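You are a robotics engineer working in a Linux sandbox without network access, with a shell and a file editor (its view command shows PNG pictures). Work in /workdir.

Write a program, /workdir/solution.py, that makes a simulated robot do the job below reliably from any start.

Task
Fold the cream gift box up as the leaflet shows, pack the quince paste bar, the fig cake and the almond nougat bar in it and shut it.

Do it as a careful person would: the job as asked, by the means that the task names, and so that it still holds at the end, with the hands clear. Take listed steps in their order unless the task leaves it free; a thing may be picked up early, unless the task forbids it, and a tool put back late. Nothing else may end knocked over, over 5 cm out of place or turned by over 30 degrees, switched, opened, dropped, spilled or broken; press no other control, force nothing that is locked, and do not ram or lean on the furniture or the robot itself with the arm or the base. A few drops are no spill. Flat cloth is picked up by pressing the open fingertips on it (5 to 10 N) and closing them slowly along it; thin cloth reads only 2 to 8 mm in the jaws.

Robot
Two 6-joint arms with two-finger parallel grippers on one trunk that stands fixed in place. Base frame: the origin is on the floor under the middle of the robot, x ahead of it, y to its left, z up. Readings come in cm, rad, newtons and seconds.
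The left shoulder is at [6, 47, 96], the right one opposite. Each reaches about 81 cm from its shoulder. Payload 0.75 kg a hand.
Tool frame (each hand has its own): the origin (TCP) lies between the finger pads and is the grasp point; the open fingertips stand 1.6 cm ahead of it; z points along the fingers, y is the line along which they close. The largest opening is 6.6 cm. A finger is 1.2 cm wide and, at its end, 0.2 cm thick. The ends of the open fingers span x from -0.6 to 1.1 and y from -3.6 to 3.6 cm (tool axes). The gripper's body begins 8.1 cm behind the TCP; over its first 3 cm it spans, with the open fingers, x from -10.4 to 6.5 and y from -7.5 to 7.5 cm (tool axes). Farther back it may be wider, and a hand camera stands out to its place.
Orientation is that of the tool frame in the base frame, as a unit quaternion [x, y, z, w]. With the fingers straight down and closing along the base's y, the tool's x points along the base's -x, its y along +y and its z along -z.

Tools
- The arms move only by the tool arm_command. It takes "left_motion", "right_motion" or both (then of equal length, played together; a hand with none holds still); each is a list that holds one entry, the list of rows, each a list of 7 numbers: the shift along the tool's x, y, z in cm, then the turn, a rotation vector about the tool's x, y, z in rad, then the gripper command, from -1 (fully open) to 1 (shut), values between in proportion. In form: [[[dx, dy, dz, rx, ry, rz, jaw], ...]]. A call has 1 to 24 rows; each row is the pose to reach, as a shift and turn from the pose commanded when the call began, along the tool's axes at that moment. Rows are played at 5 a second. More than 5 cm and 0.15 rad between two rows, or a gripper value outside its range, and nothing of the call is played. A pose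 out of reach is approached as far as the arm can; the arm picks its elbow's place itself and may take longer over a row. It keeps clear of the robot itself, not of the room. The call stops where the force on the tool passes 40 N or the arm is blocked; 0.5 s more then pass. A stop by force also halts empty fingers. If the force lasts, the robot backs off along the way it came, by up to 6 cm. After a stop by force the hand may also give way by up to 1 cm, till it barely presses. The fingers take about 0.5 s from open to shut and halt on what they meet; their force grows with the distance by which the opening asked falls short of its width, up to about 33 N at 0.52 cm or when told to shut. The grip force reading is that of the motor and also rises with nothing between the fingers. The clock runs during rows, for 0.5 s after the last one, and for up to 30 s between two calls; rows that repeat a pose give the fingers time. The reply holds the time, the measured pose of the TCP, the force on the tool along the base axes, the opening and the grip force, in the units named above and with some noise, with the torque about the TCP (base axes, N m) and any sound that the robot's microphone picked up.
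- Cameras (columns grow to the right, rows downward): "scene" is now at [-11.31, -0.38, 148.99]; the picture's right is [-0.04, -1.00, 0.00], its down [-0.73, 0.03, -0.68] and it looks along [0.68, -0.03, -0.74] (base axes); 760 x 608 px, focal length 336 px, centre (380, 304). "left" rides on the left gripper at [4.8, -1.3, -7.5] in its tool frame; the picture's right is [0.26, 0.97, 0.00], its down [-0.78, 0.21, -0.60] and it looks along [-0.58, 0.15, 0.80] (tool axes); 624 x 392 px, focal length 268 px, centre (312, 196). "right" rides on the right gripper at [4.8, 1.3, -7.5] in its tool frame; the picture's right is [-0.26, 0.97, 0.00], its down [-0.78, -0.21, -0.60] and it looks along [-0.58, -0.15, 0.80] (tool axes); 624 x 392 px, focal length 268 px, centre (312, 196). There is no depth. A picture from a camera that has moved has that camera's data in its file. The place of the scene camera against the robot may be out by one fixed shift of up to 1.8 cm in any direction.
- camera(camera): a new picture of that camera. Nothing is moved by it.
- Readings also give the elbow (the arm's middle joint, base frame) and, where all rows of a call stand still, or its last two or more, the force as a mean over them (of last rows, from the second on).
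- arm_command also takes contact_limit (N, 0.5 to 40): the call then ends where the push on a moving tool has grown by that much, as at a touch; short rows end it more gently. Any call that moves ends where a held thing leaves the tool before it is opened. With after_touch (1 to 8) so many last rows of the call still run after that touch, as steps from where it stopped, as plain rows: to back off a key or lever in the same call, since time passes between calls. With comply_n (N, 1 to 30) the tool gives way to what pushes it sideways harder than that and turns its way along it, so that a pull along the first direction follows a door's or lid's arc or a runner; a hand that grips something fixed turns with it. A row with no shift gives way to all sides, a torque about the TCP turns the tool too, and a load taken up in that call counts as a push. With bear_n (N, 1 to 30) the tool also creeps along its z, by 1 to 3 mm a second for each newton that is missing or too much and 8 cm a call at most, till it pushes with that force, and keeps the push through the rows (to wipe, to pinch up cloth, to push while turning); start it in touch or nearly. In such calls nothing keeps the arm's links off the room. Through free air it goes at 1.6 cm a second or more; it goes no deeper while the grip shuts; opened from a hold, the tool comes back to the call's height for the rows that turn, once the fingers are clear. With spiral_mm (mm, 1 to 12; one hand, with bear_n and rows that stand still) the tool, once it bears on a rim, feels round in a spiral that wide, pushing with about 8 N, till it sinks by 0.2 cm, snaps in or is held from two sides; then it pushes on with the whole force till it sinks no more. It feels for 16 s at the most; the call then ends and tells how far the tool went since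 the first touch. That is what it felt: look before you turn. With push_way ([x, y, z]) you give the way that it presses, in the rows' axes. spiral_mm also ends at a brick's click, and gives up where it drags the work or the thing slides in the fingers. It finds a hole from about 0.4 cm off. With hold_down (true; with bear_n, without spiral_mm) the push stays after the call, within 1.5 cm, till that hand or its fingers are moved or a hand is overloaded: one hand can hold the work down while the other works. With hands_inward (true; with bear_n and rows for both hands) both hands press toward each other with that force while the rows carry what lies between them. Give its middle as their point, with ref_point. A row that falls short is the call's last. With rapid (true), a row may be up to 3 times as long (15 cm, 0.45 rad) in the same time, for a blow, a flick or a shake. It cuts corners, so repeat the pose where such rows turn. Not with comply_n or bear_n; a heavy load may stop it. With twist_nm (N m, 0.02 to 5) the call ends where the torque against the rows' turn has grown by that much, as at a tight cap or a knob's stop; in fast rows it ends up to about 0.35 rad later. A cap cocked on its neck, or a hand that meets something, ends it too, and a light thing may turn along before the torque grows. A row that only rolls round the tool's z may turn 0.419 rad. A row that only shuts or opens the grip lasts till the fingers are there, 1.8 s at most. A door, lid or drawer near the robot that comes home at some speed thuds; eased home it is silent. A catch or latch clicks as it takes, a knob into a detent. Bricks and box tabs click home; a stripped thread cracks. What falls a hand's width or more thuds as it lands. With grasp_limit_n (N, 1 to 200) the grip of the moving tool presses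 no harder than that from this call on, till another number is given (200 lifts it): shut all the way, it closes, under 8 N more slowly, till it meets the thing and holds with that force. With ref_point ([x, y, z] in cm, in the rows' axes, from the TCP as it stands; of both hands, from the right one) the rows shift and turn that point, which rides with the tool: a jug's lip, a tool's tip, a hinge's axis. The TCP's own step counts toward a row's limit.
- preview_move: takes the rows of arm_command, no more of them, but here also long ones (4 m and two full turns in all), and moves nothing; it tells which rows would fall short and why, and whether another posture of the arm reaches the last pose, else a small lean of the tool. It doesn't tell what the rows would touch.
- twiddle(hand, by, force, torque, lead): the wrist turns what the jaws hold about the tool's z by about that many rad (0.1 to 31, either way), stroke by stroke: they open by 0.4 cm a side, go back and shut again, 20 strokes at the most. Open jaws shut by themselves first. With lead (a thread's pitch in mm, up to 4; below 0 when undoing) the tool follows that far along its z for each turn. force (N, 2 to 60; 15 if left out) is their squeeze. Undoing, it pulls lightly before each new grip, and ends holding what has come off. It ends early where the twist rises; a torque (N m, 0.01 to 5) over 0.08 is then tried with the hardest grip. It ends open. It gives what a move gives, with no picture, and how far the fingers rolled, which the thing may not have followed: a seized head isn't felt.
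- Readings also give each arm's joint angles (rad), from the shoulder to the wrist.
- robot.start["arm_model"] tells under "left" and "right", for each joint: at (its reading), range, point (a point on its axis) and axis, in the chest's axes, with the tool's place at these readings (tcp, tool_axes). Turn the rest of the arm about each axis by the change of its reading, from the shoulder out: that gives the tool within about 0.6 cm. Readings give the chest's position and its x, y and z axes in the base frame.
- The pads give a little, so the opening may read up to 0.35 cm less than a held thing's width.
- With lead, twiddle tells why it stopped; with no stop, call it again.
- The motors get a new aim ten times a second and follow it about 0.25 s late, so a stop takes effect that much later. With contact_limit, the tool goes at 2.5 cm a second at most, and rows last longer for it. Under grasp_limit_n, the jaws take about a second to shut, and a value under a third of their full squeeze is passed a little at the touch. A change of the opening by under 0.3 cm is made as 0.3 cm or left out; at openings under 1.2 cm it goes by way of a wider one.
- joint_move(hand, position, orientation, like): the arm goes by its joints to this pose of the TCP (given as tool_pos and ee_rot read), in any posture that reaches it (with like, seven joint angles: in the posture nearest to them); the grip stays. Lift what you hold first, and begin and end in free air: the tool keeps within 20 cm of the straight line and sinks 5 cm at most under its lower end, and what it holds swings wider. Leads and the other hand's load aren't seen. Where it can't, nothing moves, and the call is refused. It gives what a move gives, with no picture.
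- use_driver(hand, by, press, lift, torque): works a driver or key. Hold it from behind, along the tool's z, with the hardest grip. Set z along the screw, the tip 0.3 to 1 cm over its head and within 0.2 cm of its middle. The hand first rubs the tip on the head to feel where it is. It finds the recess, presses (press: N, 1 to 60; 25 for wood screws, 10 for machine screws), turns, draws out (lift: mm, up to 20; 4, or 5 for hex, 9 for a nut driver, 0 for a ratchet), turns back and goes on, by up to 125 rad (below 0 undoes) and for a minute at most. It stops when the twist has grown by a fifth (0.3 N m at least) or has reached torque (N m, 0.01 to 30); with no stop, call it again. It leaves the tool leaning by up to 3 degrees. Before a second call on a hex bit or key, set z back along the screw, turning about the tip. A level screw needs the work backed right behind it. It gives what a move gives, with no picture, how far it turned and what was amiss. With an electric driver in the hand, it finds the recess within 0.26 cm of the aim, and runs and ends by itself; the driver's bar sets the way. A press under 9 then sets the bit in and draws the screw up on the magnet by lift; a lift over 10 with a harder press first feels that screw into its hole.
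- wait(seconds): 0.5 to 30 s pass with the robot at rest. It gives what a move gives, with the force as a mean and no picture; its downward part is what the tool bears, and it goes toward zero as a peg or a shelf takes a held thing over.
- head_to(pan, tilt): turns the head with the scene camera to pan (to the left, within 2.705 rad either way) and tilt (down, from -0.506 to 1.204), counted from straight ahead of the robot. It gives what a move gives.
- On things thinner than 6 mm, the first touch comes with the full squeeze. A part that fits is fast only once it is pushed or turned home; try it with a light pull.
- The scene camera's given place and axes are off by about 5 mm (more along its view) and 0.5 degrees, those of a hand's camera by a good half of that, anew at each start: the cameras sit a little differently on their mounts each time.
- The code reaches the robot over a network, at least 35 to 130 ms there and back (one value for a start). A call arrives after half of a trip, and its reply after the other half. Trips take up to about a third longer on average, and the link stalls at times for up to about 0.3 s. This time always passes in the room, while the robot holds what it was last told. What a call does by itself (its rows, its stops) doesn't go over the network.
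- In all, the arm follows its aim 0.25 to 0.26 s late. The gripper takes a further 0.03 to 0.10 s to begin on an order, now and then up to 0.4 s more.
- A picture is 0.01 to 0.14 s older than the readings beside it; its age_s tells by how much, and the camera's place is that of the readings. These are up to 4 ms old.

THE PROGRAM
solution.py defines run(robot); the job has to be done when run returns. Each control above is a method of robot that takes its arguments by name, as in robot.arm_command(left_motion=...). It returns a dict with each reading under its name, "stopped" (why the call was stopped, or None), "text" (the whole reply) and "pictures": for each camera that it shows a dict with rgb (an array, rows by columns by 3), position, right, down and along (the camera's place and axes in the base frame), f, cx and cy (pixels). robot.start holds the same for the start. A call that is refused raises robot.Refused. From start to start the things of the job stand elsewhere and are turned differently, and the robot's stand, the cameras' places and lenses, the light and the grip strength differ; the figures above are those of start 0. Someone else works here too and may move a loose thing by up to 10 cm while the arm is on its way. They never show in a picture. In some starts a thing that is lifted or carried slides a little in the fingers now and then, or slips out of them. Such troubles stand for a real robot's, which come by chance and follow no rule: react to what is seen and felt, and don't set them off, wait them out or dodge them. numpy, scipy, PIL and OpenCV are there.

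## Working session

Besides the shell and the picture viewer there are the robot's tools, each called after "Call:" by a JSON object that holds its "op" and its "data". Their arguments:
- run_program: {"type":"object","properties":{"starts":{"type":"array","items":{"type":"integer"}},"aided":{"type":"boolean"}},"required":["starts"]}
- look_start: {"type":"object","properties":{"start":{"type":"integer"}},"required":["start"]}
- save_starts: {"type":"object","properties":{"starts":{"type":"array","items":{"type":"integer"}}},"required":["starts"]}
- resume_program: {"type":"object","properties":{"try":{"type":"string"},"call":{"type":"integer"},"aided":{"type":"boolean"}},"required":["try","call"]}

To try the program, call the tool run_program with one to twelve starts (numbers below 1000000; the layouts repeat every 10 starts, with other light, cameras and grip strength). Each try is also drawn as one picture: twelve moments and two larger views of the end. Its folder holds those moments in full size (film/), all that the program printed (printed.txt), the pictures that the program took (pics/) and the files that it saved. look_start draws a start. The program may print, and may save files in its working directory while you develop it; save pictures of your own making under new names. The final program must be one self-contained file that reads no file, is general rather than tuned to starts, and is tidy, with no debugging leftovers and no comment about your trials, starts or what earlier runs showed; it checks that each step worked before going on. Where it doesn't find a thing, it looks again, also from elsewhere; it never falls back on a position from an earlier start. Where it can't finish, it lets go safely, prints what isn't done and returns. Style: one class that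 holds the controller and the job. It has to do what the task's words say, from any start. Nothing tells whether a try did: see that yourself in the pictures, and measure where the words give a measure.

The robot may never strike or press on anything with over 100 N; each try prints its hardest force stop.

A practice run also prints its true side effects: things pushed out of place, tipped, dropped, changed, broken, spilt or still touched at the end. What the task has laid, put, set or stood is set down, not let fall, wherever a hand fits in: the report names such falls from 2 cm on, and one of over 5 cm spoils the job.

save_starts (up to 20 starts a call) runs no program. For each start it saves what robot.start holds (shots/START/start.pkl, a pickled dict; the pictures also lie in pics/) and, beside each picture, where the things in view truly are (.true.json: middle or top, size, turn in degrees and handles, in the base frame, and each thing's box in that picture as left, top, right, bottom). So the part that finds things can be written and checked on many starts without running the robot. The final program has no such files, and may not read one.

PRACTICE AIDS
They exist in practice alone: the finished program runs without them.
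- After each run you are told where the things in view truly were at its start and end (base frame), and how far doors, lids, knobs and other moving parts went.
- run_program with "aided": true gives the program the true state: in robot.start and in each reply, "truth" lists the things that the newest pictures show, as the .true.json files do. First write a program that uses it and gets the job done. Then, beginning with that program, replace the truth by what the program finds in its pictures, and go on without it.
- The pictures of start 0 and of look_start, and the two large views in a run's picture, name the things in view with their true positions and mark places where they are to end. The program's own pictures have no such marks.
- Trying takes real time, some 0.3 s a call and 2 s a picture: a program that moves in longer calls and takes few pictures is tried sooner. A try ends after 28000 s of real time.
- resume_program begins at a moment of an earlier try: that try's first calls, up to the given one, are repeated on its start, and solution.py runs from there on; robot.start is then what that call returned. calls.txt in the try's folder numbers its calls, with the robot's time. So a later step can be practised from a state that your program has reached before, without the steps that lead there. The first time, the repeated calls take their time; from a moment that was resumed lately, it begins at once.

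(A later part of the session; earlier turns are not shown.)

```bash
cd /workdir && cat src/c_fold.py
```

```text
    # ----------------------------------------------------------------------------------- folding

    def look(self, *cameras, free=()):
        return self.track([self.take(camera) for camera in ("scene", *cameras)], free, reaches=(8, 5, 3, 2))

    def locate(self, *cameras, free=()):
        """Like look, for a box that may have been pushed some way from where it was."""
        views = [self.take(camera) for camera in ("scene", *cameras)]
        view, camera, margin, best = views[0], self.camera_pose(views[0]), 45, None
        for turn in range(-24, 25, 3):
            mask = silhouette(view, self.in_box_frame(camera, self.origin, self.yaw + turn), self.folds)
            grown = cv2.dilate(mask, np.ones((7, 7), np.uint8))
            x, y, w, h = cv2.boundingRect(grown)
            shape = np.float32(grown)[y:y + h, x:x + w] - 2 * mask[y:y + h, x:x + w]
            wood = np.pad(view["wood"], margin)[y:y + h + 2 * margin, x:x + w + 2 * margin]
            _, score, _, corner = cv2.minMaxLoc(cv2.matchTemplate(wood, shape, cv2.TM_CCORR))
            if best is None or score > best[0]:
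                best = (score, turn, np.array(corner) - margin)
        pixel = project(view, camera, self.origin) + best[2]
        ray = camera[1] @ [*(pixel - view["centre"]) / view["f"], 1.0]
        self.origin, self.yaw = camera[0] + ray * (self.origin[2] - camera[0][2]) / ray[2], self.yaw + best[1]
        return self.track(views, free, reaches=(5, 4, 3, 2))

    def withdraw(self, hand, *steps):
        """Takes the hand away by these steps in the box frame, without turning it."""
        tip = forward(hand, self.goal[hand])[0]
        ways = np.cumsum([(0, 0, 0), *steps], 0) * [HANDS[hand], 1, 1] @ rz(self.yaw).T
        self.move(hand, *[(tip + way, None, None, np.zeros(3)) for way in ways], step=2.5)

    def arrive(self, targets):
        """Takes hands to these waypoints; one that has to turn far does so out at the side of the box."""
        aside = {}
        for hand, (tip, axes, jaw, _) in targets.items():
            if abs(inverse(hand, tip, axes) - self.goal[hand])[3:].max() > 0.7:
                aside[hand] = (self.pose(hand, np.array([22.0, -3, 14]), np.eye(3))[0], axes, jaw)
        if aside:
            self.move_both({hand: [(target[0],)] for hand, target in aside.items()}, step=4.0)
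            self.fly(aside)
        self.fly(targets)

    def hold_down(self, hand, u, v, axes, jaw=0.0, above=8.0):
        """Presses the fingertips on a flat part of the box."""
        def at(z, force=0.0):
            return self.pose(hand, np.array([u, v, CARD + 0.5 * abs(axes[2, 0]) + z]), axes, jaw, push=-force * UP)
        self.arrive({hand: at(above)})
        self.move(hand, at(1.0), step=2.0, settle=True)
        self.move(hand, at(0), at(0, HOLD_FORCE), step=0.5)

    def work(self, hand, waypoints, step):
        """Moves one hand while the other holds the box down and braces it against the push."""
        holder, rows = OTHER[hand], self.rows(hand, waypoints, step)
        brace = [(self.goal[holder], self.jaw[holder], self.push[holder] * UP - 0.7 * push * [1, 1, 0]) for _, _, push in rows]
        if not self.play({hand: rows, holder: brace}):
            raise Failure(f"the {hand} hand was stopped")

    def prise(self, hand, edge, outward, axes, radius, angle, force):
        """Lifts a flap off the table by the friction of one fingertip, pressed hard against its edge."""
        way = rz(outward) @ [1, 0, 0]

        def at(out, up, push=(0, 0, 0)):
            point = np.array([*edge, 0.2 * np.hypot(*axes[:2, 2])]) + out * way + up * UP
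            return self.pose(hand, point, axes, OPEN, way, push)

        def arc(a, push):
            return at(radius * (cosd(a) - 1), radius * sind(a), -push * (cosd(a) * way + sind(a) * UP))

        self.arrive({hand: at(0.9, 4)})
        self.look(hand)
        self.move(hand, at(0.85, 0.8), step=1.5, settle=True)
        self.work(hand, [at(0.8, 0), at(0.8, 0, -4 * UP), at(0, 0, -4 * UP)]
                  + [at(0, 0, -4 * UP - force * part * way) for part in (0.2, 0.4, 0.6, 0.8, 1)], 0.25)
        self.work(hand, [at(0, 0, -2 * UP - force * way)] + [arc(a, force) for a in np.linspace(0, angle, 5)], 0.3)
        self.work(hand, [arc(angle, 0), at(1.5, radius * sind(angle))], 1.0)

    def raise_front(self):
        """Prises up the right front ear, slips a finger under it to the front wall and lifts that."""
        axes = lean(-20, 30, 90)

        def at(u, fold, radius=4.6, inward=0.0, force=0.0):
            point = [u, -HALF_DEPTH, 0.15] + rx(-fold) @ [0, -radius, -0.55 * sind(fold)]
            return self.pose("right", point, axes, OPEN, -UP, force * rx(-fold) @ UP - [inward, 0, 0])

        self.hold_down("left", -3.0, -4.9, lean(22, 50))
        self.prise("right", (15.5, -7.9), 0, lean(0, 78, 90), 5.5, 30, 14)
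        self.note("prised", "right front ear", cams=["right"])
        self.arrive({"right": self.pose("right", np.array([17.0, -9.7, 3]), axes, OPEN, -UP)})
        self.look("right", free=["right front ear"])
        self.move("right", at(16.5, 12, 4.2), settle=True)
        self.work("right", [at(16.2, 0, 4.2), at(10.5, 0), at(10.3, 0, inward=4)], 0.5)
        self.work("right", [at(10.0, 8, inward=7, force=8), at(9.2, 14, inward=7, force=9), at(8.5, 22, inward=6, force=9)], 0.3)
        self.note("under", "front", "right front ear", cams=["right"])
        self.work("right", [at(8.2, fold, inward=2, force=9) for fold in range(30, 61, 10)], 0.8)
        self.note("60", "front", "right front ear", cams=["right"])
        self.work("right", [at(8.2, fold, inward=2, force=9) for fold in range(70, 91, 10)], 0.8)
        self.note("pushed", "front", "right front ear", cams=["right"])
        self.work("right", [at(8.2, 65), at(8.2, 35), at(8.2, 20), at(17, 20)], 2.0)
        self.folds.update({"front": 42.0, "right front ear": 12.0})
        self.withdraw("left", (2, 2, 9), (18, 0, 2))
        self.withdraw("right", (4, 0, 8))

    def on_front(self, hand, fold, jaw, radius=2.3, shift=(0, 0, 0), force=0.0):
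        """The waypoint with the jaws astride the front wall, in its plane."""
        point = np.add([5.0, -HALF_DEPTH, CARD / 2], shift) + rx(-fold) @ [0, -radius, 0]
        return self.pose(hand, point, rx(90 - fold) @ ry(20) @ lean(-90, 90, -90), jaw, push=-force * UP)

    def pinch_front(self, hand):
        shift = (0, -3.0 * sind(max(70 - self.folds["front"], 0)), 0)
        self.arrive({hand: self.on_front(hand, 78, 5.6, 9.0, shift)})
        self.move(hand, self.on_front(hand, 78, 5.6, 1.6, shift), step=1.5)
        self.move(hand, self.on_front(hand, 78, 0.0, 1.9, shift), self.on_front(hand, 78, 0.0, 2.3, shift), hold=2)
        self.note("pinched %.2f" % self.width(hand), "front")

    def release_front(self, hand):
        self.move(hand, self.on_front(hand, 74, 0.0), step=1.5)
        self.move(hand, self.on_front(hand, 74, 4.0), self.on_front(hand, 74, 4.0), self.on_front(hand, 74, 4.0, 9.0))

    def fold_front(self):
        self.locate(free=["front"])
        self.pinch_front("right")
        self.origin, self.yaw = np.array([37.5, 0.0, self.origin[2]]), WORK_YAW
        self.move("right", self.on_front("right", 74, 0.0), step=1.0)
        self.move("right", *[self.on_front("right", fold, 0.0, force=4) for fold in range(78, 139, 10)], hold=1)
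        self.note("turned", "front")
        self.move("right", *[self.on_front("right", fold, 0.0) for fold in range(124, 73, -10)])
        self.folds["front"] = 72.0
        self.note("rest", "front")

    def fold_back(self):
        """Lifts the box by its front wall to get the jaws round a wing of the lid, and swings the back wall up by that."""
        def on_wing(fold, jaw, radius=0.4, force=0.0):
            turn, normal = min(fold, 85), rx(fold) @ UP
            bend = np.interp(fold, (15, 60, 100, 145), (35, 18, 18, 0))
            slant = np.interp(fold, (15, 70, 100, 145), (0, 18, 18, 35))
            point = rx(fold) @ ([9.2, 11.8, -0.7 * sind(fold - turn)] + ry(-bend) @ [radius, 0, 0])
            return self.pose("left", point + [0, HALF_DEPTH, 0], rx(turn) @ ry(-bend) @ lean(slant, 0, 90), jaw,
                             -normal, force * normal)

        def under(u, z):
            return self.pose("left", np.array([u, 17.5, z]), lean(0, 35, 90), 5.6, -UP)

        self.move("right", self.on_front("right", 68, 0.0, shift=9 * UP), step=2.0)
        self.arrive({"left": under(17.5, 3.5)})
        self.move("left", under(16.5, 0.5), under(9.8, 0.5), step=1.5)
        self.note("under", "front", "back", "left wing")
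        self.move("right", self.on_front("right", 72, 0.0), step=1.5)
        self.move("left", under(9.8, 1.2), on_wing(8, 0.0), hold=2)
        self.note("pinched %.2f" % self.width("left"), "front", "back", "left wing")
        self.release_front("right")
        self.hold_down("right", 0, -0.5, lean(-10, 55))
        self.note("held", "front", "back", "left wing")
        self.work("left", [on_wing(8, 1.5)] + [on_wing(fold, 2.0, force=3) for fold in range(20, 91, 10)], 1.5)
        self.note("pushed", "back", "lid", "left wing")
        self.work("left", [on_wing(fold, 3.0) for fold in range(80, 39, -10)], 2.5)
        self.folds["back"] = 44.0
        self.withdraw("right", (0, 0, 8))
        self.hold_down("right", 13.5, -2.0, lean(0, 45), 5.0)
        self.work("left", [on_wing(fold, OPEN, force=3) for fold in range(56, 157, 10)], 1.5)
        self.note("pushed", "back", "lid", "left wing")
        self.work("left", [on_wing(fold, OPEN) for fold in range(140, 69, -10)] + [on_wing(70, OPEN, 8.0)], 2.5)
        self.folds.update({"back": 72.0, "front": 70.0, "left wing": 18.0})
        self.note("back done", "back", "lid", "left wing")

    def fold_ears(self, hand):
        for wall, side in (("back", 1), ("front", -1)):
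            def at(angle, reach=3.9):
                turn, shift = panel_frames({**self.folds, f"right {wall} ear": angle})[f"right {wall} ear"]
                point = [9.98 + reach, side * np.interp(angle, (40, 150), (8.9, 7.1)), -0.15]
                return self.pose(hand, turn @ point + shift, lean(-10 * side, 34, 25 - 10 * side))
            self.arrive({hand: at(-25, 8.5)})
            self.look(hand)
            self.work(hand, [at(-25, 4.6)] + [at(angle) for angle in range(-10, 156, 15)], 1.0)
            self.note("pushed", wall, f"{hand} {wall} ear")
            self.work(hand, [at(angle) for angle in (120, 95, 70)] + [at(50, 9)], 2.0)
            self.folds[f"{hand} {wall} ear"] = 75.0
            self.note("ear done", wall, f"{hand} {wall} ear")

    def on_side(self, hand, folds, elevation, jaw, finger, radius, force=0.0, drag=0.0):
        """The waypoint with one fingertip on the outside of a side's inner wall, at these folds of its three creases."""
        turn, shift = panel_frames(dict(zip(("right outer", "right top", "right inner"), folds)))["right inner"]
        axes = rx(np.interp(elevation, (45, 62, 85), (0, 7, 21))) @ lean(0, elevation, 90)
        return self.pose(hand, turn @ [16.3 + radius, -0.8, -0.1] + shift, axes, jaw, finger * np.array([1, 0, -1]),
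                         turn @ [drag, 0, force])

    def raise_side(self, hand):
        """Prises up the edge of a side, slips a finger under it and swings the side upright."""
        names = [f"{hand} {part}" for part in ("outer", "top", "inner", "front ear", "back ear")] + ["front", "back"]

        def under(u, z, force=0.0):
            return self.pose(hand, np.array([u, 0, z]), lean(0, 28, 90), OPEN, -UP, -force * UP)

        self.hold_down(OTHER[hand], 3.5, -1.0, lean(-24, 62, 160))
        self.prise(hand, (21.6, 0), 0, lean(0, 80, 90), 5.7, 50, 14)
        self.note("prised", *names[:3])
        self.arrive({hand: under(23.5, 3.5)})
        self.move(hand, under(23.2, 1.0), step=1.5, settle=True)
        self.work(hand, [under(23.0, 0.2), under(22.9, 0.2, 4), under(22.8, 0.2, 4), under(19.3, 0.2, 3)], 0.5)
        self.work(hand, [self.on_side(hand, (outer, outer / 12, outer / 12), 28, OPEN, 1, 3.2, 2) for outer in range(10, 91, 10)], 1.5)
        self.note("up", *names)
        self.work(hand, [self.on_side(hand, (outer, 0, 0), 28, OPEN, 1, 3.2) for outer in (70, 50, 35)]
                  + [self.on_side(hand, (30, 0, 0), 35, OPEN, 1, 9.5), self.on_side(hand, (34, 0, 0), 35, 5.0, -1, 7.5)], 2.5)
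        self.folds[f"{hand} outer"] = 43.0

    def roll_side(self, hand):
        """Pushes a side upright with one finger, just above its top strip so that the strip bends first."""
        names = [f"{hand} {part}" for part in ("outer", "top", "inner")] + ["front", "back"]
        self.work(hand, [self.on_side(hand, (34, 0, 0), 35, 4.5, -1, 1.8)]
                  + [self.on_side(hand, (outer, 5, 8), 20 + outer / 3, 4.5, -1, 2.4 - outer / 53, 2) for outer in range(45, 91, 15)], 1.5)
        self.note(f"upright {self.tipbox(hand)}", *names)
        self.work(hand, [self.on_side(hand, (90, top, 14 + top / 4), 50 + top / 2, 4.5, -1, 0.7, 12) for top in (10, 22, 34, 46)], 0.3)
        self.work(hand, [(None, None, None, -10 * UP)], 0.3)
        self.folds.update({f"{hand} outer": 89.0, f"{hand} top": 46.0, f"{hand} inner": 25.0,
                           f"{hand} front ear": 89.0, f"{hand} back ear": 89.0})
        self.note(f"level {self.tipbox(hand)}", *names)

    def lock_side(self, hand):
        """Rolls the inner wall down over the ears, squeezes it upright and slides its tabs into their slots."""
        names = [f"{hand} {part}" for part in ("outer", "top", "inner")] + ["front", "back"]

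        def at(top, inner, elevation, jaw, radius, force=0.0, drag=0.0):
            return self.on_side(hand, (90, top, inner), elevation, jaw, -1, radius, force, drag)

        self.move(hand, at(62, 26, 80, 4.5, 0.7, 14), at(80, 27, 86, 4.5, 0.7, 14, 2), at(98, 28, 90, 4.5, 0.8, 14, 4), step=0.3)
        self.note(f"top {self.tipbox(hand)}", *names)
        self.move(hand, at(98, 36, 90, 4.5, 1.6, 7, 6), at(98, 44, 93, 4.5, 2.8, 4, 4),
                  at(98, 53, 97, 4.2, 4.1, 2, 3), at(98, 58, 97, 3.8, 4.1, 2), step=0.3)
        self.note("astride", *names)
        self.clicks = 0
        self.move(hand, at(84, 80, 97, 2.8, 4.1, 0, -2), at(68, 103, 97, 2.0, 4.1, 0, -2), step=0.3)
        self.move(hand, (*at(64, 116, 97, 1.45, 4.1)[:2], 0.0, np.zeros(3)), hold=4)
        self.note("squeezed %.2f" % self.width(hand), *names)
        tip, axes, _, _ = at(70, 110, 92, 1.0, 3.9)
        for grip in (7, 12, 17):
            self.move(hand, (tip, axes, None, np.zeros(3)), hold=3, step=0.2, grasp_limit_n=4)
            self.move(hand, (tip,), hold=3, grasp_limit_n=grip)
            self.note("gripped %.2f %s" % (self.width(hand), self.tipbox(hand)), *names)
            self.move(hand, (tip - 0.3 * UP, None, None, -1.7 * grip * UP), hold=2, step=0.2)
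            self.note("slid %.2f %s" % (self.width(hand), self.tipbox(hand)), *names)
            if self.clicks >= 2:
                break
        self.move(hand, (tip, None, 3.0, np.zeros(3)), hold=2, grasp_limit_n=200)
        self.move(hand, (tip + 5 * UP, None, 4.0), (tip + 8 * UP, None, OPEN), step=2.0)
        self.folds.update({f"{hand} outer": 90.0, f"{hand} top": 82.0, f"{hand} inner": 98.0})
        self.note("released", *names)

    def on_ears(self, hand, fold, bias, above=0.0, force=0.0):
        """The waypoint with a fingertip on the top edge of either ear, when both walls are folded so far."""
        turn, shift = panel_frames({"back": fold, "right back ear": 75})["right back ear"]
        u, v, z = turn @ [14.3, 9.92, CARD / 2] + shift
        tilt = np.interp(fold, (76, 90), (0, 10))
        return self.pose(hand, np.array([u - 0.035 * force, bias, z + above - 0.3]), rx(tilt) @ lean(0, 90),
                         min(2 * v - 0.2, OPEN), push=-force * UP)

    def press_ears(self, hand, bias=0.65):
        """Holds the front and back walls upright by pressing a fingertip on the top edge of either ear."""
        names = ["front", "back", f"{hand} front ear", f"{hand} back ear"]
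        self.arrive({hand: self.on_ears(hand, 68, bias, 5)})
        self.look(hand)
        self.move(hand, self.on_ears(hand, 68, bias, 1.2), step=1.5, settle=True)
        self.move(hand, self.on_ears(hand, 68, bias), self.on_ears(hand, 68, bias, force=20), step=0.5)
        self.note("touch", *names, cams=[hand])
        self.move(hand, *[self.on_ears(hand, fold, bias, force=25) for fold in range(71, 90, 3)], hold=1)
        self.note("pressed", *names, cams=[hand])
        self.folds.update(front=90.0, back=89.0)
```

```bash
cd /workdir && cat src/d_pack.py src/e_shut.py src/z_dev.py; cat dev/s17.py; cat dev/mk.py; cat dev/logs.sh
```

```text
    # ----------------------------------------------------------------------------------- packets

    def see_packet(self, name, view, near=(42.0, 0.0), span=58.0):
        """The packet's x, y and yaw, or None."""
        pose, top = self.camera_pose(view), self.origin[2] + PACKET[2]
        score, place = match_packet(view, pose, name, np.array([*near[:2], top]), span, 0.5, range(0, 180, 15))
        if score > 0.6:
            score, place = match_packet(view, pose, name, np.array([*place[:2], top]), 1.0, 0.1,
                                        place[2] + np.arange(-15, 16, 1.5))
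        return place if score > 0.82 else None

    def find_packets(self):
        """Finds the packets with the scene camera; for one that is hidden, the hands go and look as well."""
        found = {}
        for spot in (None, (27, -42), (38, -22), (48, -36), (24, -26)):
            if spot:
                self.fly({hand: (*self.room_pose(hand, (*spot, 25), -165, 80), OPEN) for hand in HANDS})
            for camera in ("scene", *HANDS) if spot else ("scene",):
                view = self.take(camera)
                places = {name: self.see_packet(name, view) for name in WRAPPERS if name not in found}
                found.update({name: place for name, place in places.items() if place is not None})
                if len(found) == len(WRAPPERS):
                    return found
        raise Failure(" and ".join(f"the {name}" for name in WRAPPERS if name not in found) + " cannot be found")

    def has_room(self, tip, axes):
        """Whether the hand keeps off the robot's stand and the leaflet."""
        x, y, z = (tip + (HAND_CORNERS - TIP) @ axes.T).T
        return not (((x < STAND[0] + 1.5) & (z < STAND[1] + 1.5)) | ((x > self.far - 1.5) & (abs(y) < 30))).any()

    def plan_carry(self, hand, place, target, holds, into_box):
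        """Waypoints from the packet's place to the target, with the first of these holds that the arm can keep."""
        start, end = (np.array([*point[:2], self.origin[2] + 0.8]) for point in (place, target))
        beside = self.pose(hand, np.array([23.0, 0.0, 0.8]), np.eye(3))[0]
        least = wrap(target[2] - place[2], 180)
        for hold, turn in itertools.product(holds, sorted((least, least - 180, least + 180), key=abs)[:2]):
            way = [(start + part * ((beside if into_box else end) - start) + 2.5 * UP,
                    rz(target[2] - (1 - part) * turn) @ hold) for part in np.linspace(0, 1, 6)]
            if into_box:
                way += [(beside + 6.9 * UP, way[-1][1]), (end + 6.9 * UP, way[-1][1])]
            way = [(start, way[0][1]), *way, (end + CARD * into_box * UP, way[-1][1])]
            try:
                q = np.array([inverse(hand, tip + z * UP, axes) for tip, axes in way for z in (0, 9)])
            except OutOfReach:
                continue
            if (abs(np.diff(q, axis=0)).max() < 1.0 and abs(q[:, 5]).max() < 2.8 and q[:, 1].max() < 1.12
                    and q[:, 4].min() > 0.25 and all(self.has_room(tip, axes) for tip, axes in way)):
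                return way
        raise OutOfReach(f"the {hand} hand has no way to carry a packet there")

    def pick(self, hand, name, place, axes):
        """Looks at the packet from close by and takes it gently by its long sides; False if it is not there."""
        def over(height):
            return np.array([*place[:2], self.origin[2] + height])

        self.fly({hand: (over(12), axes, OPEN)})
        for _ in range(4):
            self.move(hand, (over(5), axes, OPEN), step=2.0, settle=True)
            seen = self.see_packet(name, self.take(hand), place, 7.0)
            if seen is None or abs(wrap(seen[2] - place[2], 180)) > 12:
                break
            axes, shift, place = rz(wrap(seen[2] - place[2], 180)) @ axes, np.hypot(*(seen - place)[:2]), seen
            if shift < 1.2:
                self.move(hand, (over(3), axes), (over(0.8),), step=1.0, settle=True)
                self.move(hand, (None, None, 0.0), hold=7, grasp_limit_n=3.5)
                if abs(self.width(hand) - PACKET[1]) < 0.6:
                    return True
                break
        self.move(hand, (None, None, OPEN), (forward(hand, self.goal[hand])[0] + 9 * UP,), grasp_limit_n=200)
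        return False

    def carry(self, name, place, target, holds, into_box=False):
        """Takes a packet from its place to the target (x, y, yaw); False if it did not get there."""
        hand = "left" if place[1] > 0 else "right"
        way = self.plan_carry(hand, place, target, holds, into_box)
        if not self.pick(hand, name, place, way[0][1]):
            return False
        tip, down = forward(hand, self.goal[hand])[0], way[-1][0]
        held = (self.move(hand, (tip + 2.5 * UP,), *way[2:-1], step=2.0, settle=True) and self.width(hand) > PACKET[1] - 0.6
                and self.move(hand, (down + 1.5 * UP,), step=1.0, settle=True) and self.move(hand, (down,), step=0.5, hold=1))
        self.move(hand, (None, None, PACKET[1] + 0.6), hold=2)
        self.move(hand, (forward(hand, self.goal[hand])[0] + 9 * UP,), step=2.0)
        self.move(hand, (None, None, OPEN), grasp_limit_n=200)
        return held

    def clear_room(self):
        """Lays the packets out of the way of the hands and of the blank, turned so that they can be carried into the box."""
        holds = [rz(flip) @ rx(tilt) @ ry(slant) @ FINGERS_DOWN for tilt in (0, 10, -10, 20, -20)
                 for slant in (0, 15, -15, 30, -30) for flip in (0, 180)]
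        for _ in range(9):
            places = self.find_packets()
            astray = [name for name, (x, y, yaw) in places.items()
                      if not (42 < abs(y) < 52 and 31 < x < 59 and abs(wrap(yaw - np.copysign(50, y), 180)) < 20)]
            if not astray:
                return places
            name = astray[0]
            spots = [np.array([x, *np.copysign((46, 50), places[name][1])]) for x in range(34, 57)]
            target = min(spots, key=lambda spot: abs(spot[0] - places[name][0]) + 100 * sum(
                max(0, 11 - np.hypot(*(spot - place)[:2])) for other, place in places.items() if other != name))
            self.carry(name, places[name], target, holds)
            self.park()
        raise Failure("the packets could not be laid out of the way")

    def pack(self):
        """Lays the packets side by side in the box."""
        places = self.find_packets()
        slots = [-5.4, 0.0, 5.4]
        for name in sorted(places, key=lambda name: -places[name][1]):
            self.locate()
            target = np.array([*self.at([slots.pop(0), 0.35, 0])[:2], self.yaw + 90])
            self.carry(name, places[name], target, [rz(-90) @ lean(-90, 75, 180)], into_box=True)
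            self.withdraw("left" if places[name][1] > 0 else "right", (16, -3, 2))
            self.park()

    # ---------------------------------------------------------------------------------- shutting

    def on_lid(self, hand, fold, point, axes, jaw=0.0, finger=(0, 0, 0), push=(0, 0, 0)):
        """A waypoint that rides on the lid: point and axes are counted from its hinge, with the lid upright."""
        return self.pose(hand, LID_HINGE + rx(fold) @ point, rx(fold) @ axes, jaw, rx(fold) @ finger, push)

    def hold_wing(self, hand):
        """Pinches a wing that still lies in the lid's plane, to hold the lid and the box."""
        def at(u, jaw, force=0.0):
            return self.on_lid(hand, 0, [u, -0.25, 7.8], lean(0, 20, 180), jaw, push=-force * UP)

        self.arrive({hand: at(17, OPEN)})
        self.move(hand, at(10.2, OPEN), step=1.5, settle=True)
        self.move(hand, at(10.2, 0.0), hold=3)
        self.move(hand, at(10.2, 0.0, 9))
        self.note("held %.2f" % self.width(hand), "lid", "left wing")

    def fold_flap(self, hand, name):
        """Pushes the tuck flap or a wing forward from behind and pinches it flat against the lid."""
        crease, outward, axes = (([3.5, 0, 11.17], UP, lean(0, 55, 180)) if name == "tuck"
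                                 else ([9.2, 0, 7.2], np.array([1, 0, 0]), lean(0, 20, 180)))

        def at(fold, radius=3.5, force=0.0):
            normal = cosd(fold) * FRONT - sind(fold) * outward
            point = crease + radius * (cosd(fold) * outward + sind(fold) * FRONT) - 0.3 * normal
            return self.on_lid(hand, 0, point, axes, max(1.2 - point[1], 0.0), FRONT, force * normal)

        self.arrive({hand: at(-18, 8.0)})
        self.work(hand, [at(-30)] + [at(fold, force=3) for fold in range(0, 61, 15)], 0.6)
        self.note("60", "lid", name)
        self.work(hand, [at(fold, force=3) for fold in range(75, 166, 15)], 0.6)
        self.note("165", "lid", name)
        self.work(hand, [self.on_lid(hand, 0, crease - 3.0 * outward + 0.15 * FRONT, axes)] * 4, 0.6)
        self.note("flat %.2f" % self.width(hand), "lid", name)
        if name == "tuck":
            self.work(hand, [at(fold) for fold in range(150, 59, -30)] + [at(30, 8.0)], 1.5)
            self.note("rest", "lid", name)
        self.folds[name] = 85.0 if name == "tuck" else 170.0

    def let_go_wing(self, hand, fold):
        """Opens the jaws that hold the lid's edge and draws them out to the side."""
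        tip, axes = forward(hand, self.goal[hand])
        self.move(hand, (tip, axes, 3.0, np.zeros(3)), (tip - 3 * axes[:, 2], axes, 5.0), (tip - 9 * axes[:, 2],), step=1.0)

    def lower_lid(self):
        """Swings the lid half shut with both wings held flat, so that they come down inside the side walls."""
        self.move_both({hand: [self.on_lid(hand, fold, [6.2, -0.15, 7.2], lean(0, 20, 180), push=-4 * UP)
                               for fold in range(0, 51, 5)] for hand in HANDS}, step=1.0)
        self.folds["lid"] = 50.0

    def press_lid(self, fold, above=0.0, force=0.0, radius=8.8):
        """The left hand's waypoint with its fingertips on top of the lid."""
        return self.pose("left", LID_HINGE + rx(fold) @ [2.5, 0.45 + above, radius], lean(0, 58, 180), push=-force * UP)

    def tuck_in(self):
        """The right hand pushes the tuck flap in behind the front wall while the left one presses the lid down."""
        def guide(v, z):
            return self.pose("right", np.array([4.0, v, z]), lean(-85, 42, 0))

        self.arrive({"right": guide(-11, 11)})
        self.move("left", self.press_lid(57), step=0.5)
        self.note("57", "lid", "tuck", "left wing", "right wing")
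        self.move("right", guide(-7.5, 8.6), guide(-4.0, 8.4), step=0.6)
        self.note("guided", "lid", "tuck")
        self.move_both({"left": [self.press_lid(62), self.press_lid(68), self.press_lid(73)],
                        "right": [guide(-4.1, 7.8), guide(-4.4, 7.1), guide(-4.9, 6.8)]}, step=0.3)
        self.note("in", "lid", "tuck")
        self.move("right", guide(-8, 7.5), guide(-11, 11), step=1.5)
        self.move("left", self.press_lid(82), self.press_lid(90), self.press_lid(90, force=18), step=0.4, hold=2)
        self.note("home", "lid", "tuck")
        self.withdraw("left", (0, 0, 3), (4, 0, 8))
        self.folds.update(lid=90.0, tuck=90.0)
        self.note("free", "lid", "tuck", "left wing", "right wing")


import pickle, base64, time, traceback
np.set_printoptions(precision=2,suppress=True,linewidth=200)
def short(n): return n.replace('right ','R').replace('left ','L').replace('front ear','fe').replace('back ear','be')
class Counter:
    def __init__(s,r,n): s.r=r; s.n=n; s.start=r.start; s.Refused=r.Refused; s.T={}; s.seen=[]; s.fresh=set(); s.f=open('log.txt','w'); s.note(r.start)
    def note(s,r):
        if r.get('truth') and r.get('pictures'):
            s.seen=[]
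            for t in r['truth']:
                n=t['name'].replace('cream gift box ','').replace('cream gift box','box').replace(' wall','').replace('lid wing','wing').replace(' flap',''); s.T[n]=t; s.seen.append(n); s.fresh.add(n)
    def __getattr__(s,k):
        def f(**kw):
            s.n+=1; r=getattr(s.r,k)(**kw)
            if k!='camera': s.fresh=set()
            s.note(r)
            extra=[l for l in r.get('text','').split('\n') if l.strip() and not l.startswith(('stops so','t:','left_','right_','chest','head','left joints','right joints','truth'))]
            if k!='camera' and (extra or r.get('stopped')): print(f'   #{s.n} TEXT',str(extra)[:300],file=s.f); s.f.flush()
            return r
        return f
class Dev(BoxPacker):
    def log(s,*a): print(f"#{s.robot.n} {s.reading['t']:.0f}s",*a,file=s.robot.f); s.robot.f.flush()
    def mark(s,name):
        st={k:v for k,v in s.__dict__.items() if k not in('robot','reading','dry','VERB','note') and not callable(v)}
        pickle.dump((s.robot.n,st),open(f'state_{name}.pkl','wb')); s.log('MARK',name)
    def truth(s,tag='',cam='scene',take=True):
        if take: s.take(cam)
        T=s.robot.T
        if 'box' in T:
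            b=T['box']; s.log('TRUE',tag,b['centre'],b['yaw'],b['tilt'],{n:round(T[n]['now']) for n in s.robot.seen if 'now' in T[n] and abs(T[n]['now'])>1.5})
    def note(s,tag,*names,cams=('scene',)):
        for c in cams: s.robot.camera(camera=c)
        T=s.robot.T
        def derive():
            b=T.get('box',{})
            for w,sg in (('front',-1),('back',1)):
                if w in s.robot.fresh or not b or b['centre']==0: continue
                es=[]
                for h in HANDS:
                    n=f'{h} {w} ear'
                    if n in s.robot.fresh:
                        v=sg*(rz(-b['yaw'])@(np.array(T[n]['centre'])-b['centre']))[1]-5.75; bb=2.75*sind(T[n]['now'])
                        es.append(np.degrees(np.arccos(np.clip(v/np.hypot(2.68,bb),-1,1))-np.arctan2(bb,2.68)))
                if es: T[w]={'now':np.mean(es)+0.0,'derived':1}; s.robot.fresh.add(w)
        for c in HANDS:
            if any(n not in s.robot.fresh for n in names): derive()
            if any(n not in s.robot.fresh for n in names): s.robot.camera(camera=c)
        derive(); b=T.get('box',{})
        s.log('  ',tag,' '.join(short(n)+':'+(('~' if 'derived' in T[n] else '')+str(round(T[n]['now'])) if n in s.robot.fresh else '?') for n in names),'box',b.get('centre'),b.get('yaw'),*(['tilt',b['tilt']] if b.get('tilt') else []),'F',np.int32(rz(-s.yaw)@s.reading['left_contact_force']),np.int32(rz(-s.yaw)@s.reading['right_contact_force']))
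    def look(s,*c,free=()): return s.lookrep(super().look(*c,free=free),free)
    def locate(s,*c,free=()): return s.lookrep(super().locate(*c,free=free),free)
    def lookrep(s,n,free):
        T=s.robot.T; b=T.get('box')
        if b and b['centre']!=0: s.log('   look',n,'err',s.origin[:2]-b['centre'][:2],round(s.yaw-b['yaw'],1),{k:(round(s.folds[k]),round(T[k]['now']) if k in s.robot.fresh else None) for k in free})
        return n
    VERB=False; DATA=[]
    def play(s,paths,**k):
        ok=super().play(paths,**k)
        for h in paths: s.DATA.append((h,s.aim[h].copy(),s.joints(h),s.reading[h+'_contact_force'],s.reading.get(h+'_torque'),s.push[h]))
        pickle.dump(s.DATA,open('data.pkl','wb')); return ok
    def work(s,h,*a,**k):
        super().work(h,*a,**k)
        if s.VERB:
            t,R=s.where(h); g,G=forward(h,s.goal[h]); B=rz(-s.yaw)
            s.log('      w goal',B@(g-s.origin),'err',B@(t-g),'rot',np.round(B@np.degrees(to_rotvec(R@G.T)),1),'push',np.round(B@s.push[h]),'F',np.round(B@s.reading[h+'_contact_force']),'holder err',B@(s.where(OTHER[h])[0]-forward(OTHER[h],s.goal[OTHER[h]])[0]),np.round(B@s.reading[OTHER[h]+'_contact_force']))
    def see_packet(s,name,view,*a):
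        p=super().see_packet(name,view,*a); t=s.robot.T.get(name)
        if p is None: s.log('   see',name[:3],view['camera'],'None',t and t['centre'])
        elif t and a: s.log('   see',name[:3],view['camera'],'err',p[:2]-t['centre'][:2],round(wrap(p[2]-t['yaw'],180),1))
        return p
    def pick(s,hand,name,*a):
        ok=super().pick(hand,name,*a); s.log('pick',name[:3],ok,'width',s.width(hand),'grip',s.reading.get(hand+'_grip_force')); return ok
    def carry(s,name,place,target,*a,**k):
        ok=super().carry(name,place,target,*a,**k); s.robot.camera(camera='scene'); t=s.robot.T.get(name,{}); s.log('carry',name[:3],ok,place,'->',target,'true',t.get('centre'),t.get('yaw'),t.get('tilt')); return ok
    def tipbox(s,h): return rz(-s.yaw)@(s.where(h)[0]-s.origin)
    def calibrate(s):
        t=time.process_time(); fit=super().calibrate()
        s.log('CAL n',{c:sum(x['camera']==c for x in s.sightings) for c in s.mount_error},'chi %.2f max %.1f'%(np.sqrt(np.mean(fit.fun[30:]**2)),abs(fit.fun).max()),'box',s.origin,round(s.yaw,1),'cpu %.1f'%(time.process_time()-t))
        for h in HANDS: s.log('   ',h,np.degrees(s.offset[h]),s.mount_error[h][:3])
        s.truth('cal',take=False)
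    def drag(s,points,middle,turn):
        s.log('DRAG from',s.origin[:2],round(s.yaw),'turn %.0f'%turn,'to',middle[:2],{h:p[:2].tolist() for h,p in points.items()},'far',s.far); super().drag(points,middle,turn)
def run(robot):
    n,st=pickle.loads(base64.b64decode(STATE)) if STATE else (0,{})
    b=Dev(Counter(robot,n)); b.__dict__.update(st); b.VERB=False
    try: script(b)
    except Exception: b.log(traceback.format_exc()[-1500:]); print('FAILED',traceback.format_exc()[-200:])
def script(b):
    b.folds['left wing']=10.
    b.hold_wing('left'); b.fold_flap('right','tuck'); b.mark('tuck'); b.fold_flap('right','right wing')
    b.move('right',(None,None,None,-9*UP)); b.let_go_wing('left',0); b.fold_flap('left','left wing'); b.mark('wings')
    b.lower_lid(); b.note('half','lid','tuck'); b.mark('half')
    b.let_go_wing('left',50); b.folds['left wing']=88.; b.note('left out','lid','left wing')
    b.fly({'left':b.on_lid('left',50,[15,4,9],np.eye(3))[:1]+b.press_lid(50)[1:]}); b.fly({'left':b.press_lid(50,4)}); b.move('left',b.press_lid(50),step=0.7)
    b.let_go_wing('right',50); b.folds['right wing']=88.; b.note('right out','lid','right wing'); b.mark('trapped')
    b.tuck_in()
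# usage: mk.py script.py [run state]
import sys,glob,base64,pickle
parts=sorted(glob.glob('/workdir/src/[a-z]_*.py')); st=''
if len(sys.argv)>2:
    d=glob.glob('/workdir/runs/'+sys.argv[2]+'*')[0]; raw=open(f'{d}/state_{sys.argv[3]}.pkl','rb').read(); st=base64.b64encode(raw).decode(); print(d.split('/')[-1],'call',pickle.loads(raw)[0])
src=''.join(open(p).read() for p in parts)+f'\nSTATE={st!r}\n'+open(sys.argv[1]).read()
compile(src,'solution.py','exec'); open('/workdir/solution.py','w').write(src)
# usage: logs.sh [prefix] [grep pattern]
p=${1:-$(ls /workdir/runs | tail -1 | cut -c1-3)}; [ "$p" = "-" ] && p=$(ls /workdir/runs | tail -1 | cut -c1-3)
for d in /workdir/runs/${p}_*; do echo "== $(basename $d)"; grep -E "${2:-.}" $d/log.txt | cut -c1-260; done
```

```bash
cd /workdir && cat dev/dry.py && cat dev/sc.py dev/tips.py dev/end.py && ls dev
```

```text
# dry run: perfect kinematic robot, no vision
import sys,json,os,pickle
os.makedirs('/tmp/dry',exist_ok=True); src=open('/workdir/solution.py').read(); os.chdir('/tmp/dry'); exec(src)
class Fake:
    class Refused(Exception): pass
    def __init__(s,st):
        s.q={h:st['aim'][h]+JOINT_SAG for h in HANDS}; s.cmd={h:forward(h,st['aim'][h]) for h in HANDS}; s.w=dict(st['jaw']); s.t=0; s.start=s.read()
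        s.pics=pickle.load(open('/workdir/shots/7/start.pkl','rb'))['pictures']
    def read(s):
        r=dict(t=s.t,stopped=None,text='')
        for h in HANDS: r[h+'_joint angles']=list(np.insert(s.q[h],2,0)); r[h+'_gripper_width']=s.w[h]; r[h+'_contact_force']=[0,0,0]
        return r
    def arm_command(s,left_motion=None,right_motion=None,**kw):
        for h,m in (('left',left_motion),('right',right_motion)):
            if not m: continue
            rows=np.array([[0]*7]+m[0],float); n=len(m[0])
            d=np.linalg.norm(np.diff(rows[:,:3],axis=0),axis=1).max(); a=max((Rotation.from_rotvec(x[3:6]).inv()*Rotation.from_rotvec(y[3:6])).magnitude() for x,y in zip(rows,rows[1:]))
            if d>5 or a>0.15: print('ROW TOO LONG',h,round(d,1),round(a,3),[f.name+str(f.lineno) for f in traceback.extract_stack()[-6:-2]])
            t,A=s.cmd[h]; B=A@from_rotvec(rows[-1,3:6]); s.cmd[h]=(t-A@TIP+A@rows[-1,:3]+B@TIP,B); s.w[h]=(1-rows[-1,6])*3.3; s.q[h]=BOX[0].goal[h]-BOX[0].offset[h]
        s.t+=n*0.2+0.6; return s.read()
    def wait(s,seconds): return s.read()
    def camera(s,camera): return {'pictures':s.pics}
n,st=pickle.loads(base64.b64decode(STATE)); b=Dev(Counter(Fake(st),n)); b.__dict__.update(st); BOX=[b]; b.dry=True
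b.track=lambda *a,**k:999; b.take=lambda c:{'camera':c}; b.locate=lambda *a,**k:999; b.robot.T['box']=dict(centre=0,yaw=0,tilt=0)
PK={'quince paste bar':np.array([36.7,33.9,75.]),'fig cake':np.array([46.9,31.6,27.]),'almond nougat bar':np.array([30,-37.5,9.])}
if os.environ.get('PARKED'): PK={'quince paste bar':np.array([36.,46,0.]),'fig cake':np.array([48,46,0.]),'almond nougat bar':np.array([30,-46,0.])}
if os.environ.get('PARKED')=='2': PK={'quince paste bar':np.array([30.,46,50.]),'fig cake':np.array([54,46,50.]),'almond nougat bar':np.array([42,-46,-50.])}
b.see_packet=lambda name,*a:PK[name]; carry0=b.carry; width0=b.width
def carry(name,place,target,*a,**k):
    b.width=lambda h:4.1; r=carry0(name,place,target,*a,**k); b.width=width0; PK[name]=target; return r
b.carry=carry
exec(open('/workdir/dev/hand.py').read()); FR=[]; play0=b.play; SHOW=eval(sys.argv[1]) if len(sys.argv)>1 else []
def play(paths,**k):
    n=max(map(len,paths.values())); worst={}; st=[f for f in traceback.extract_stack() if f.name not in('play','move','move_both','fly','work','<module>','script')]
    for i in sorted(set(list(range(1,n,2))+[n-1])):
        hands={h:(*forward(h,paths[h][min(i,len(paths[h])-1)][0]),paths[h][min(i,len(paths[h])-1)][1]) if h in paths else (*forward(h,b.goal[h]),b.jaw[h]) for h in HANDS}
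        for key,v in tight(clearances(hands,b.origin,b.yaw,b.folds,b.far)).items():
            if key[0][2]=='f' and key[1][:2]!='R.' and (key[0][0]=='L' and 'left' not in paths or key[0][0]=='R' and 'right' not in paths or key[1] in('table','floor') and v>-0.15 or len(paths)==2 and np.linalg.norm(paths['left' if key[0][0]=='L' else 'right'][0][2])>12): continue
            if v<worst.get(key,(9,))[0]: worst[key]=(v,i)
    for h,pa in paths.items():
        Q=np.array([r[0] for r in pa])
        if np.ptp(Q,axis=0).max()>1e-6 and (Q[:,4].min()<0.27 or abs(Q[:,[3,5]]).max()>2.85 or Q[:,1].max()>1.1): worst[('JOINT',h)]=(f'pitch{Q[:,4].min():.2f},tw{abs(Q[:,3]).max():.2f},roll{abs(Q[:,5]).max():.2f},sh{Q[:,1].max():.2f}',0)
    if os.environ.get('ONLY'): worst={k:v for k,v in worst.items() if __import__('re').search(os.environ['ONLY'],k[0]+'|'+k[1])}
    r=play0(paths,**k)
    if b.robot.n in SHOW: FR.append(draw(hands,b.origin,b.yaw,b.folds,str(b.robot.n)))
    if worst: print('#%d'%b.robot.n,'/'.join(f.name for f in st[-2:]),n,' '.join(f'{a}|{c}:{v}@{i}' for (a,c),(v,i) in list(worst.items())[:6]))
    return r
if os.environ.get('CHECK','1')=='1': b.play=play
try: script(b)
finally:
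    if FR: cv2.imwrite('/workdir/v/b.png',np.vstack(FR))
print('dry ok, calls',b.robot.n-n,'time',round(b.reading['t']))
import sys,glob; sys.path.insert(0,'/workdir/dev')
from mont import mont
d=sorted(glob.glob('/workdir/runs/*'))[-1] if len(sys.argv)<2 or sys.argv[1]=='-' else glob.glob('/workdir/runs/'+sys.argv[1]+'*')[0]
f=sorted(glob.glob(d+'/pics/*.png'),key=lambda x:int(x.split('/')[-1].split('_')[0]))
sl=eval('f['+(sys.argv[2] if len(sys.argv)>2 else '-9:')+']')
mont('/workdir/v/b.png',sl,3,0.7,crop=(255,165,505,322) if len(sys.argv)<4 else eval(sys.argv[3]))
import sys,glob
from PIL import Image
d=sorted(glob.glob('/workdir/runs/*'))[-1]; cam=sys.argv[1]; n=int(sys.argv[2])
f=sorted(glob.glob(d+f'/pics/*{cam}.png'),key=lambda x:int(x.split('/')[-1].split('_')[0]))[-n:]
M=Image.new('RGB',(1260,280*((n+1)//2)))
for i,n in enumerate(f): M.paste(Image.open(n).rotate(180).crop((150,170,460,330)).resize((620,280),Image.LANCZOS),((i%2)*630,(i//2)*280))
M.save('/workdir/v/b.png')
import sys,glob
from PIL import Image
d=sorted(glob.glob('/workdir/runs/*'))[-1] if len(sys.argv)<2 else glob.glob('/workdir/runs/'+sys.argv[1]+'*')[0]
Image.open(d+'/film.png').crop((0,600,1280,1000)).save('/workdir/v/b.png')
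base.py
base2.py
dat.py
dry.py
e1.py
e2.py
e3.py
e4.py
e4b.py
e5.py
e6.py
e7.py
e8.py
end.py
fing.pkl
geo.py
geo2.py
hand.py
last.sh
logs.sh
mk.py
mont.py
ov.py
p1.py
p2.py
s1.py
s10.py
s11.py
s12.py
s13.py
s14.py
s15.py
s16.py
s17.py
s2.py
s3.py
s4.py
s5.py
s6.py
s7.py
s8.py
s9.py
sc.py
stiff.py
t1.py
t10.py
t11.py
t12.py
t13.py
t14.py
t2.py
t3.py
t4.py
t5.py
t6.py
t7.py
t8.py
t9.py
tips.py
tr.py
vis0.py
```

```bash
cd /workdir && python3 dev/mk.py dev/s17.py 053 packed && PARKED=2 python3 dev/dry.py | tail -60
```

```text
053_start7 call 402
#407 hold_wing 1 L.f+|left wing:-0.5@0 L.f-|left wing:-0.3@0 L.f-|lid:0.5@0 L.f+|lid:0.5@0
#408 hold_wing 2 L.f+|left wing:-0.5@1 L.f-|left wing:-0.3@1 L.f-|lid:0.5@1 L.f+|lid:0.5@1
#414 fold_flap/arrive 7 R.f-|tuck:0.7@5 R.f+|tuck:0.7@5
#415 fold_flap 17 L.f+|left wing:-0.5@1 L.f-|left wing:-0.3@1 L.f-|lid:0.5@1 L.f+|lid:0.5@1 R.f-|tuck:-0.5@9 R.f+|tuck:0.7@11
#419 fold_flap 13 L.f+|left wing:-0.5@1 L.f-|left wing:-0.3@1 L.f-|lid:0.5@1 L.f+|lid:0.5@1 R.f+|tuck:0.7@1 R.rail|tuck:0.7@12
#423 fold_flap 4 R.f+|tuck:-0.6@1 R.f+|lid:-0.5@1 L.f+|left wing:-0.5@1 L.f-|left wing:-0.3@1 R.f-|lid:0.2@1 R.f-|tuck:0.2@1
#427 fold_flap 11 L.f+|left wing:-0.5@1 L.f-|left wing:-0.3@1 L.f-|lid:0.5@1 L.f+|lid:0.5@1 R.f+|tuck:0.7@1 R.f+|lid:0.8@3
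#434 fold_flap 17 L.f+|left wing:-0.5@1 L.f-|left wing:-0.3@1 L.f-|lid:0.5@1 L.f+|lid:0.5@1 R.f-|right wing:-0.2@9
#438 fold_flap 13 L.f+|left wing:-0.5@1 L.f-|left wing:-0.3@1 L.f-|lid:0.5@1 L.f+|lid:0.5@1
#442 fold_flap 4 R.f+|right wing:-0.5@1 L.f+|left wing:-0.5@1 R.f+|lid:-0.5@1 L.f-|left wing:-0.3@1 R.f-|lid:0.2@1 R.f-|right wing:0.2@1
#446  2 R.f+|lid:-0.5@1 R.f+|right wing:-0.5@1 R.f-|right wing:-0.3@1 R.f-|lid:0.2@1
#449 fold_flap 17 R.f+|lid:-0.5@1 R.f+|right wing:-0.5@1 R.f-|right wing:-0.3@1 R.f-|lid:0.2@1 L.f+|left wing:-0.2@11
#453 fold_flap 13 R.f+|lid:-0.5@1 R.f+|right wing:-0.5@1 R.f-|right wing:-0.3@1 R.f-|lid:0.2@1 L.f+|left wing:0.4@12
#457 fold_flap 4 L.f+|left wing:-0.6@1 R.f+|lid:-0.5@1 L.f-|lid:-0.5@1 R.f+|right wing:-0.5@1 L.f-|left wing:-0.5@1 R.f-|right wing:-0.3@1
#461 lower_lid 11 L.f-|lid:-0.3@1 R.f+|lid:-0.3@1 L.f-|left wing:-0.3@1 R.f+|right wing:-0.3@1 L.f+|left wing:0.2@1 R.f-|right wing:0.2@1
#471  6 L.f+|lid:-0.1@5 L.f-|lid:0.1@5 L.f+|tuck:0.6@5
#478 tuck_in/arrive 33 R.rail|platform:0.7@7 R.f-|platform:-4.0@17 R.f+|platform:-4.0@17
#480 tuck_in 3 L.f+|lid:-0.5@2 L.f-|lid:-0.4@2 L.f+|tuck:-0.2@2
#484 tuck_in 14 R.f-|tuck:-0.6@13 R.f+|tuck:-0.6@13
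#488 tuck_in 10 L.f+|lid:-0.9@3 R.f-|tuck:-0.7@3 R.f+|tuck:-0.6@1 L.f+|tuck:-1.0@9 L.f-|lid:-0.9@9 L.f-|tuck:-0.0@9
#492 tuck_in 7 R.cam|platform:0.3@1
#493 tuck_in 12 L.f-|lid:-1.3@5 L.f+|tuck:-1.3@5 L.f-|tuck:-0.6@7 L.f+|lid:-0.1@1 L.f-|left wing:-0.1@7 L.f+|left wing:0.3@7
#497 tuck_in/withdraw 10 L.f-|lid:-1.3@1 L.f+|tuck:-1.2@1 L.f-|tuck:-0.6@1 L.f-|left wing:-0.1@1 L.rail|lid:0.2@1 L.f+|lid:0.3@1
dry ok, calls 98 time 101
```

```bash
cd /workdir && sed -i 's/return self.pose("right", np.array(\[4.0, v, z\]), lean(-85, 42, 0))/return self.pose("right", np.array([5.5, v, z]), lean(-22, 24, 180))/' src/e_shut.py && sed -i 's/guide(-11, 11)/guide(-10, 10)/g' src/e_shut.py && python3 dev/mk.py dev/s17.py 053 packed && PARKED=2 python3 dev/dry.py | tail -9
```

```text
053_start7 call 402
#434 fold_flap 17 L.f+|left wing:-0.5@1 L.f-|left wing:-0.3@1 L.f-|lid:0.5@1 L.f+|lid:0.5@1 R.f-|right wing:-0.2@9
#438 fold_flap 13 L.f+|left wing:-0.5@1 L.f-|left wing:-0.3@1 L.f-|lid:0.5@1 L.f+|lid:0.5@1
#442 fold_flap 4 R.f+|right wing:-0.5@1 L.f+|left wing:-0.5@1 R.f+|lid:-0.5@1 L.f-|left wing:-0.3@1 R.f-|lid:0.2@1 R.f-|right wing:0.2@1
#446  2 R.f+|lid:-0.5@1 R.f+|right wing:-0.5@1 R.f-|right wing:-0.3@1 R.f-|lid:0.2@1
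#449 fold_flap 17 R.f+|lid:-0.5@1 R.f+|right wing:-0.5@1 R.f-|right wing:-0.3@1 R.f-|lid:0.2@1 L.f+|left wing:-0.2@11
#453 fold_flap 13 R.f+|lid:-0.5@1 R.f+|right wing:-0.5@1 R.f-|right wing:-0.3@1 R.f-|lid:0.2@1 L.f+|left wing:0.4@12
#457 fold_flap 4 L.f+|left wing:-0.6@1 R.f+|lid:-0.5@1 L.f-|lid:-0.5@1 R.f+|right wing:-0.5@1 L.f-|left wing:-0.5@1 R.f-|right wing:-0.3@1
#461 lower_lid 11 L.f-|lid:-0.3@1 R.f+|lid:-0.3@1 L.f-|left wing:-0.3@1 R.f+|right wing:-0.3@1 L.f+|left wing:0.2@1 R.f-|right wing:0.2@1
#471  6 L.f+|lid:-0.1@5 L.f-|lid:0.1@5 L.f+|tuck:0.6@5Traceback (most recent call last):
  File "/workdir/dev/dry.py", line 49, in <module>
    try: script(b)
         ~~~~~~^^^
  File "<string>", line 1293, in script
  File "<string>", line 1181, in tuck_in
  File "<string>", line 777, in arrive
  File "<string>", line 115, in inverse
OutOfReach: a joint of the right arm is at its limit: [0.42 2.98 0.83 0.06]
```

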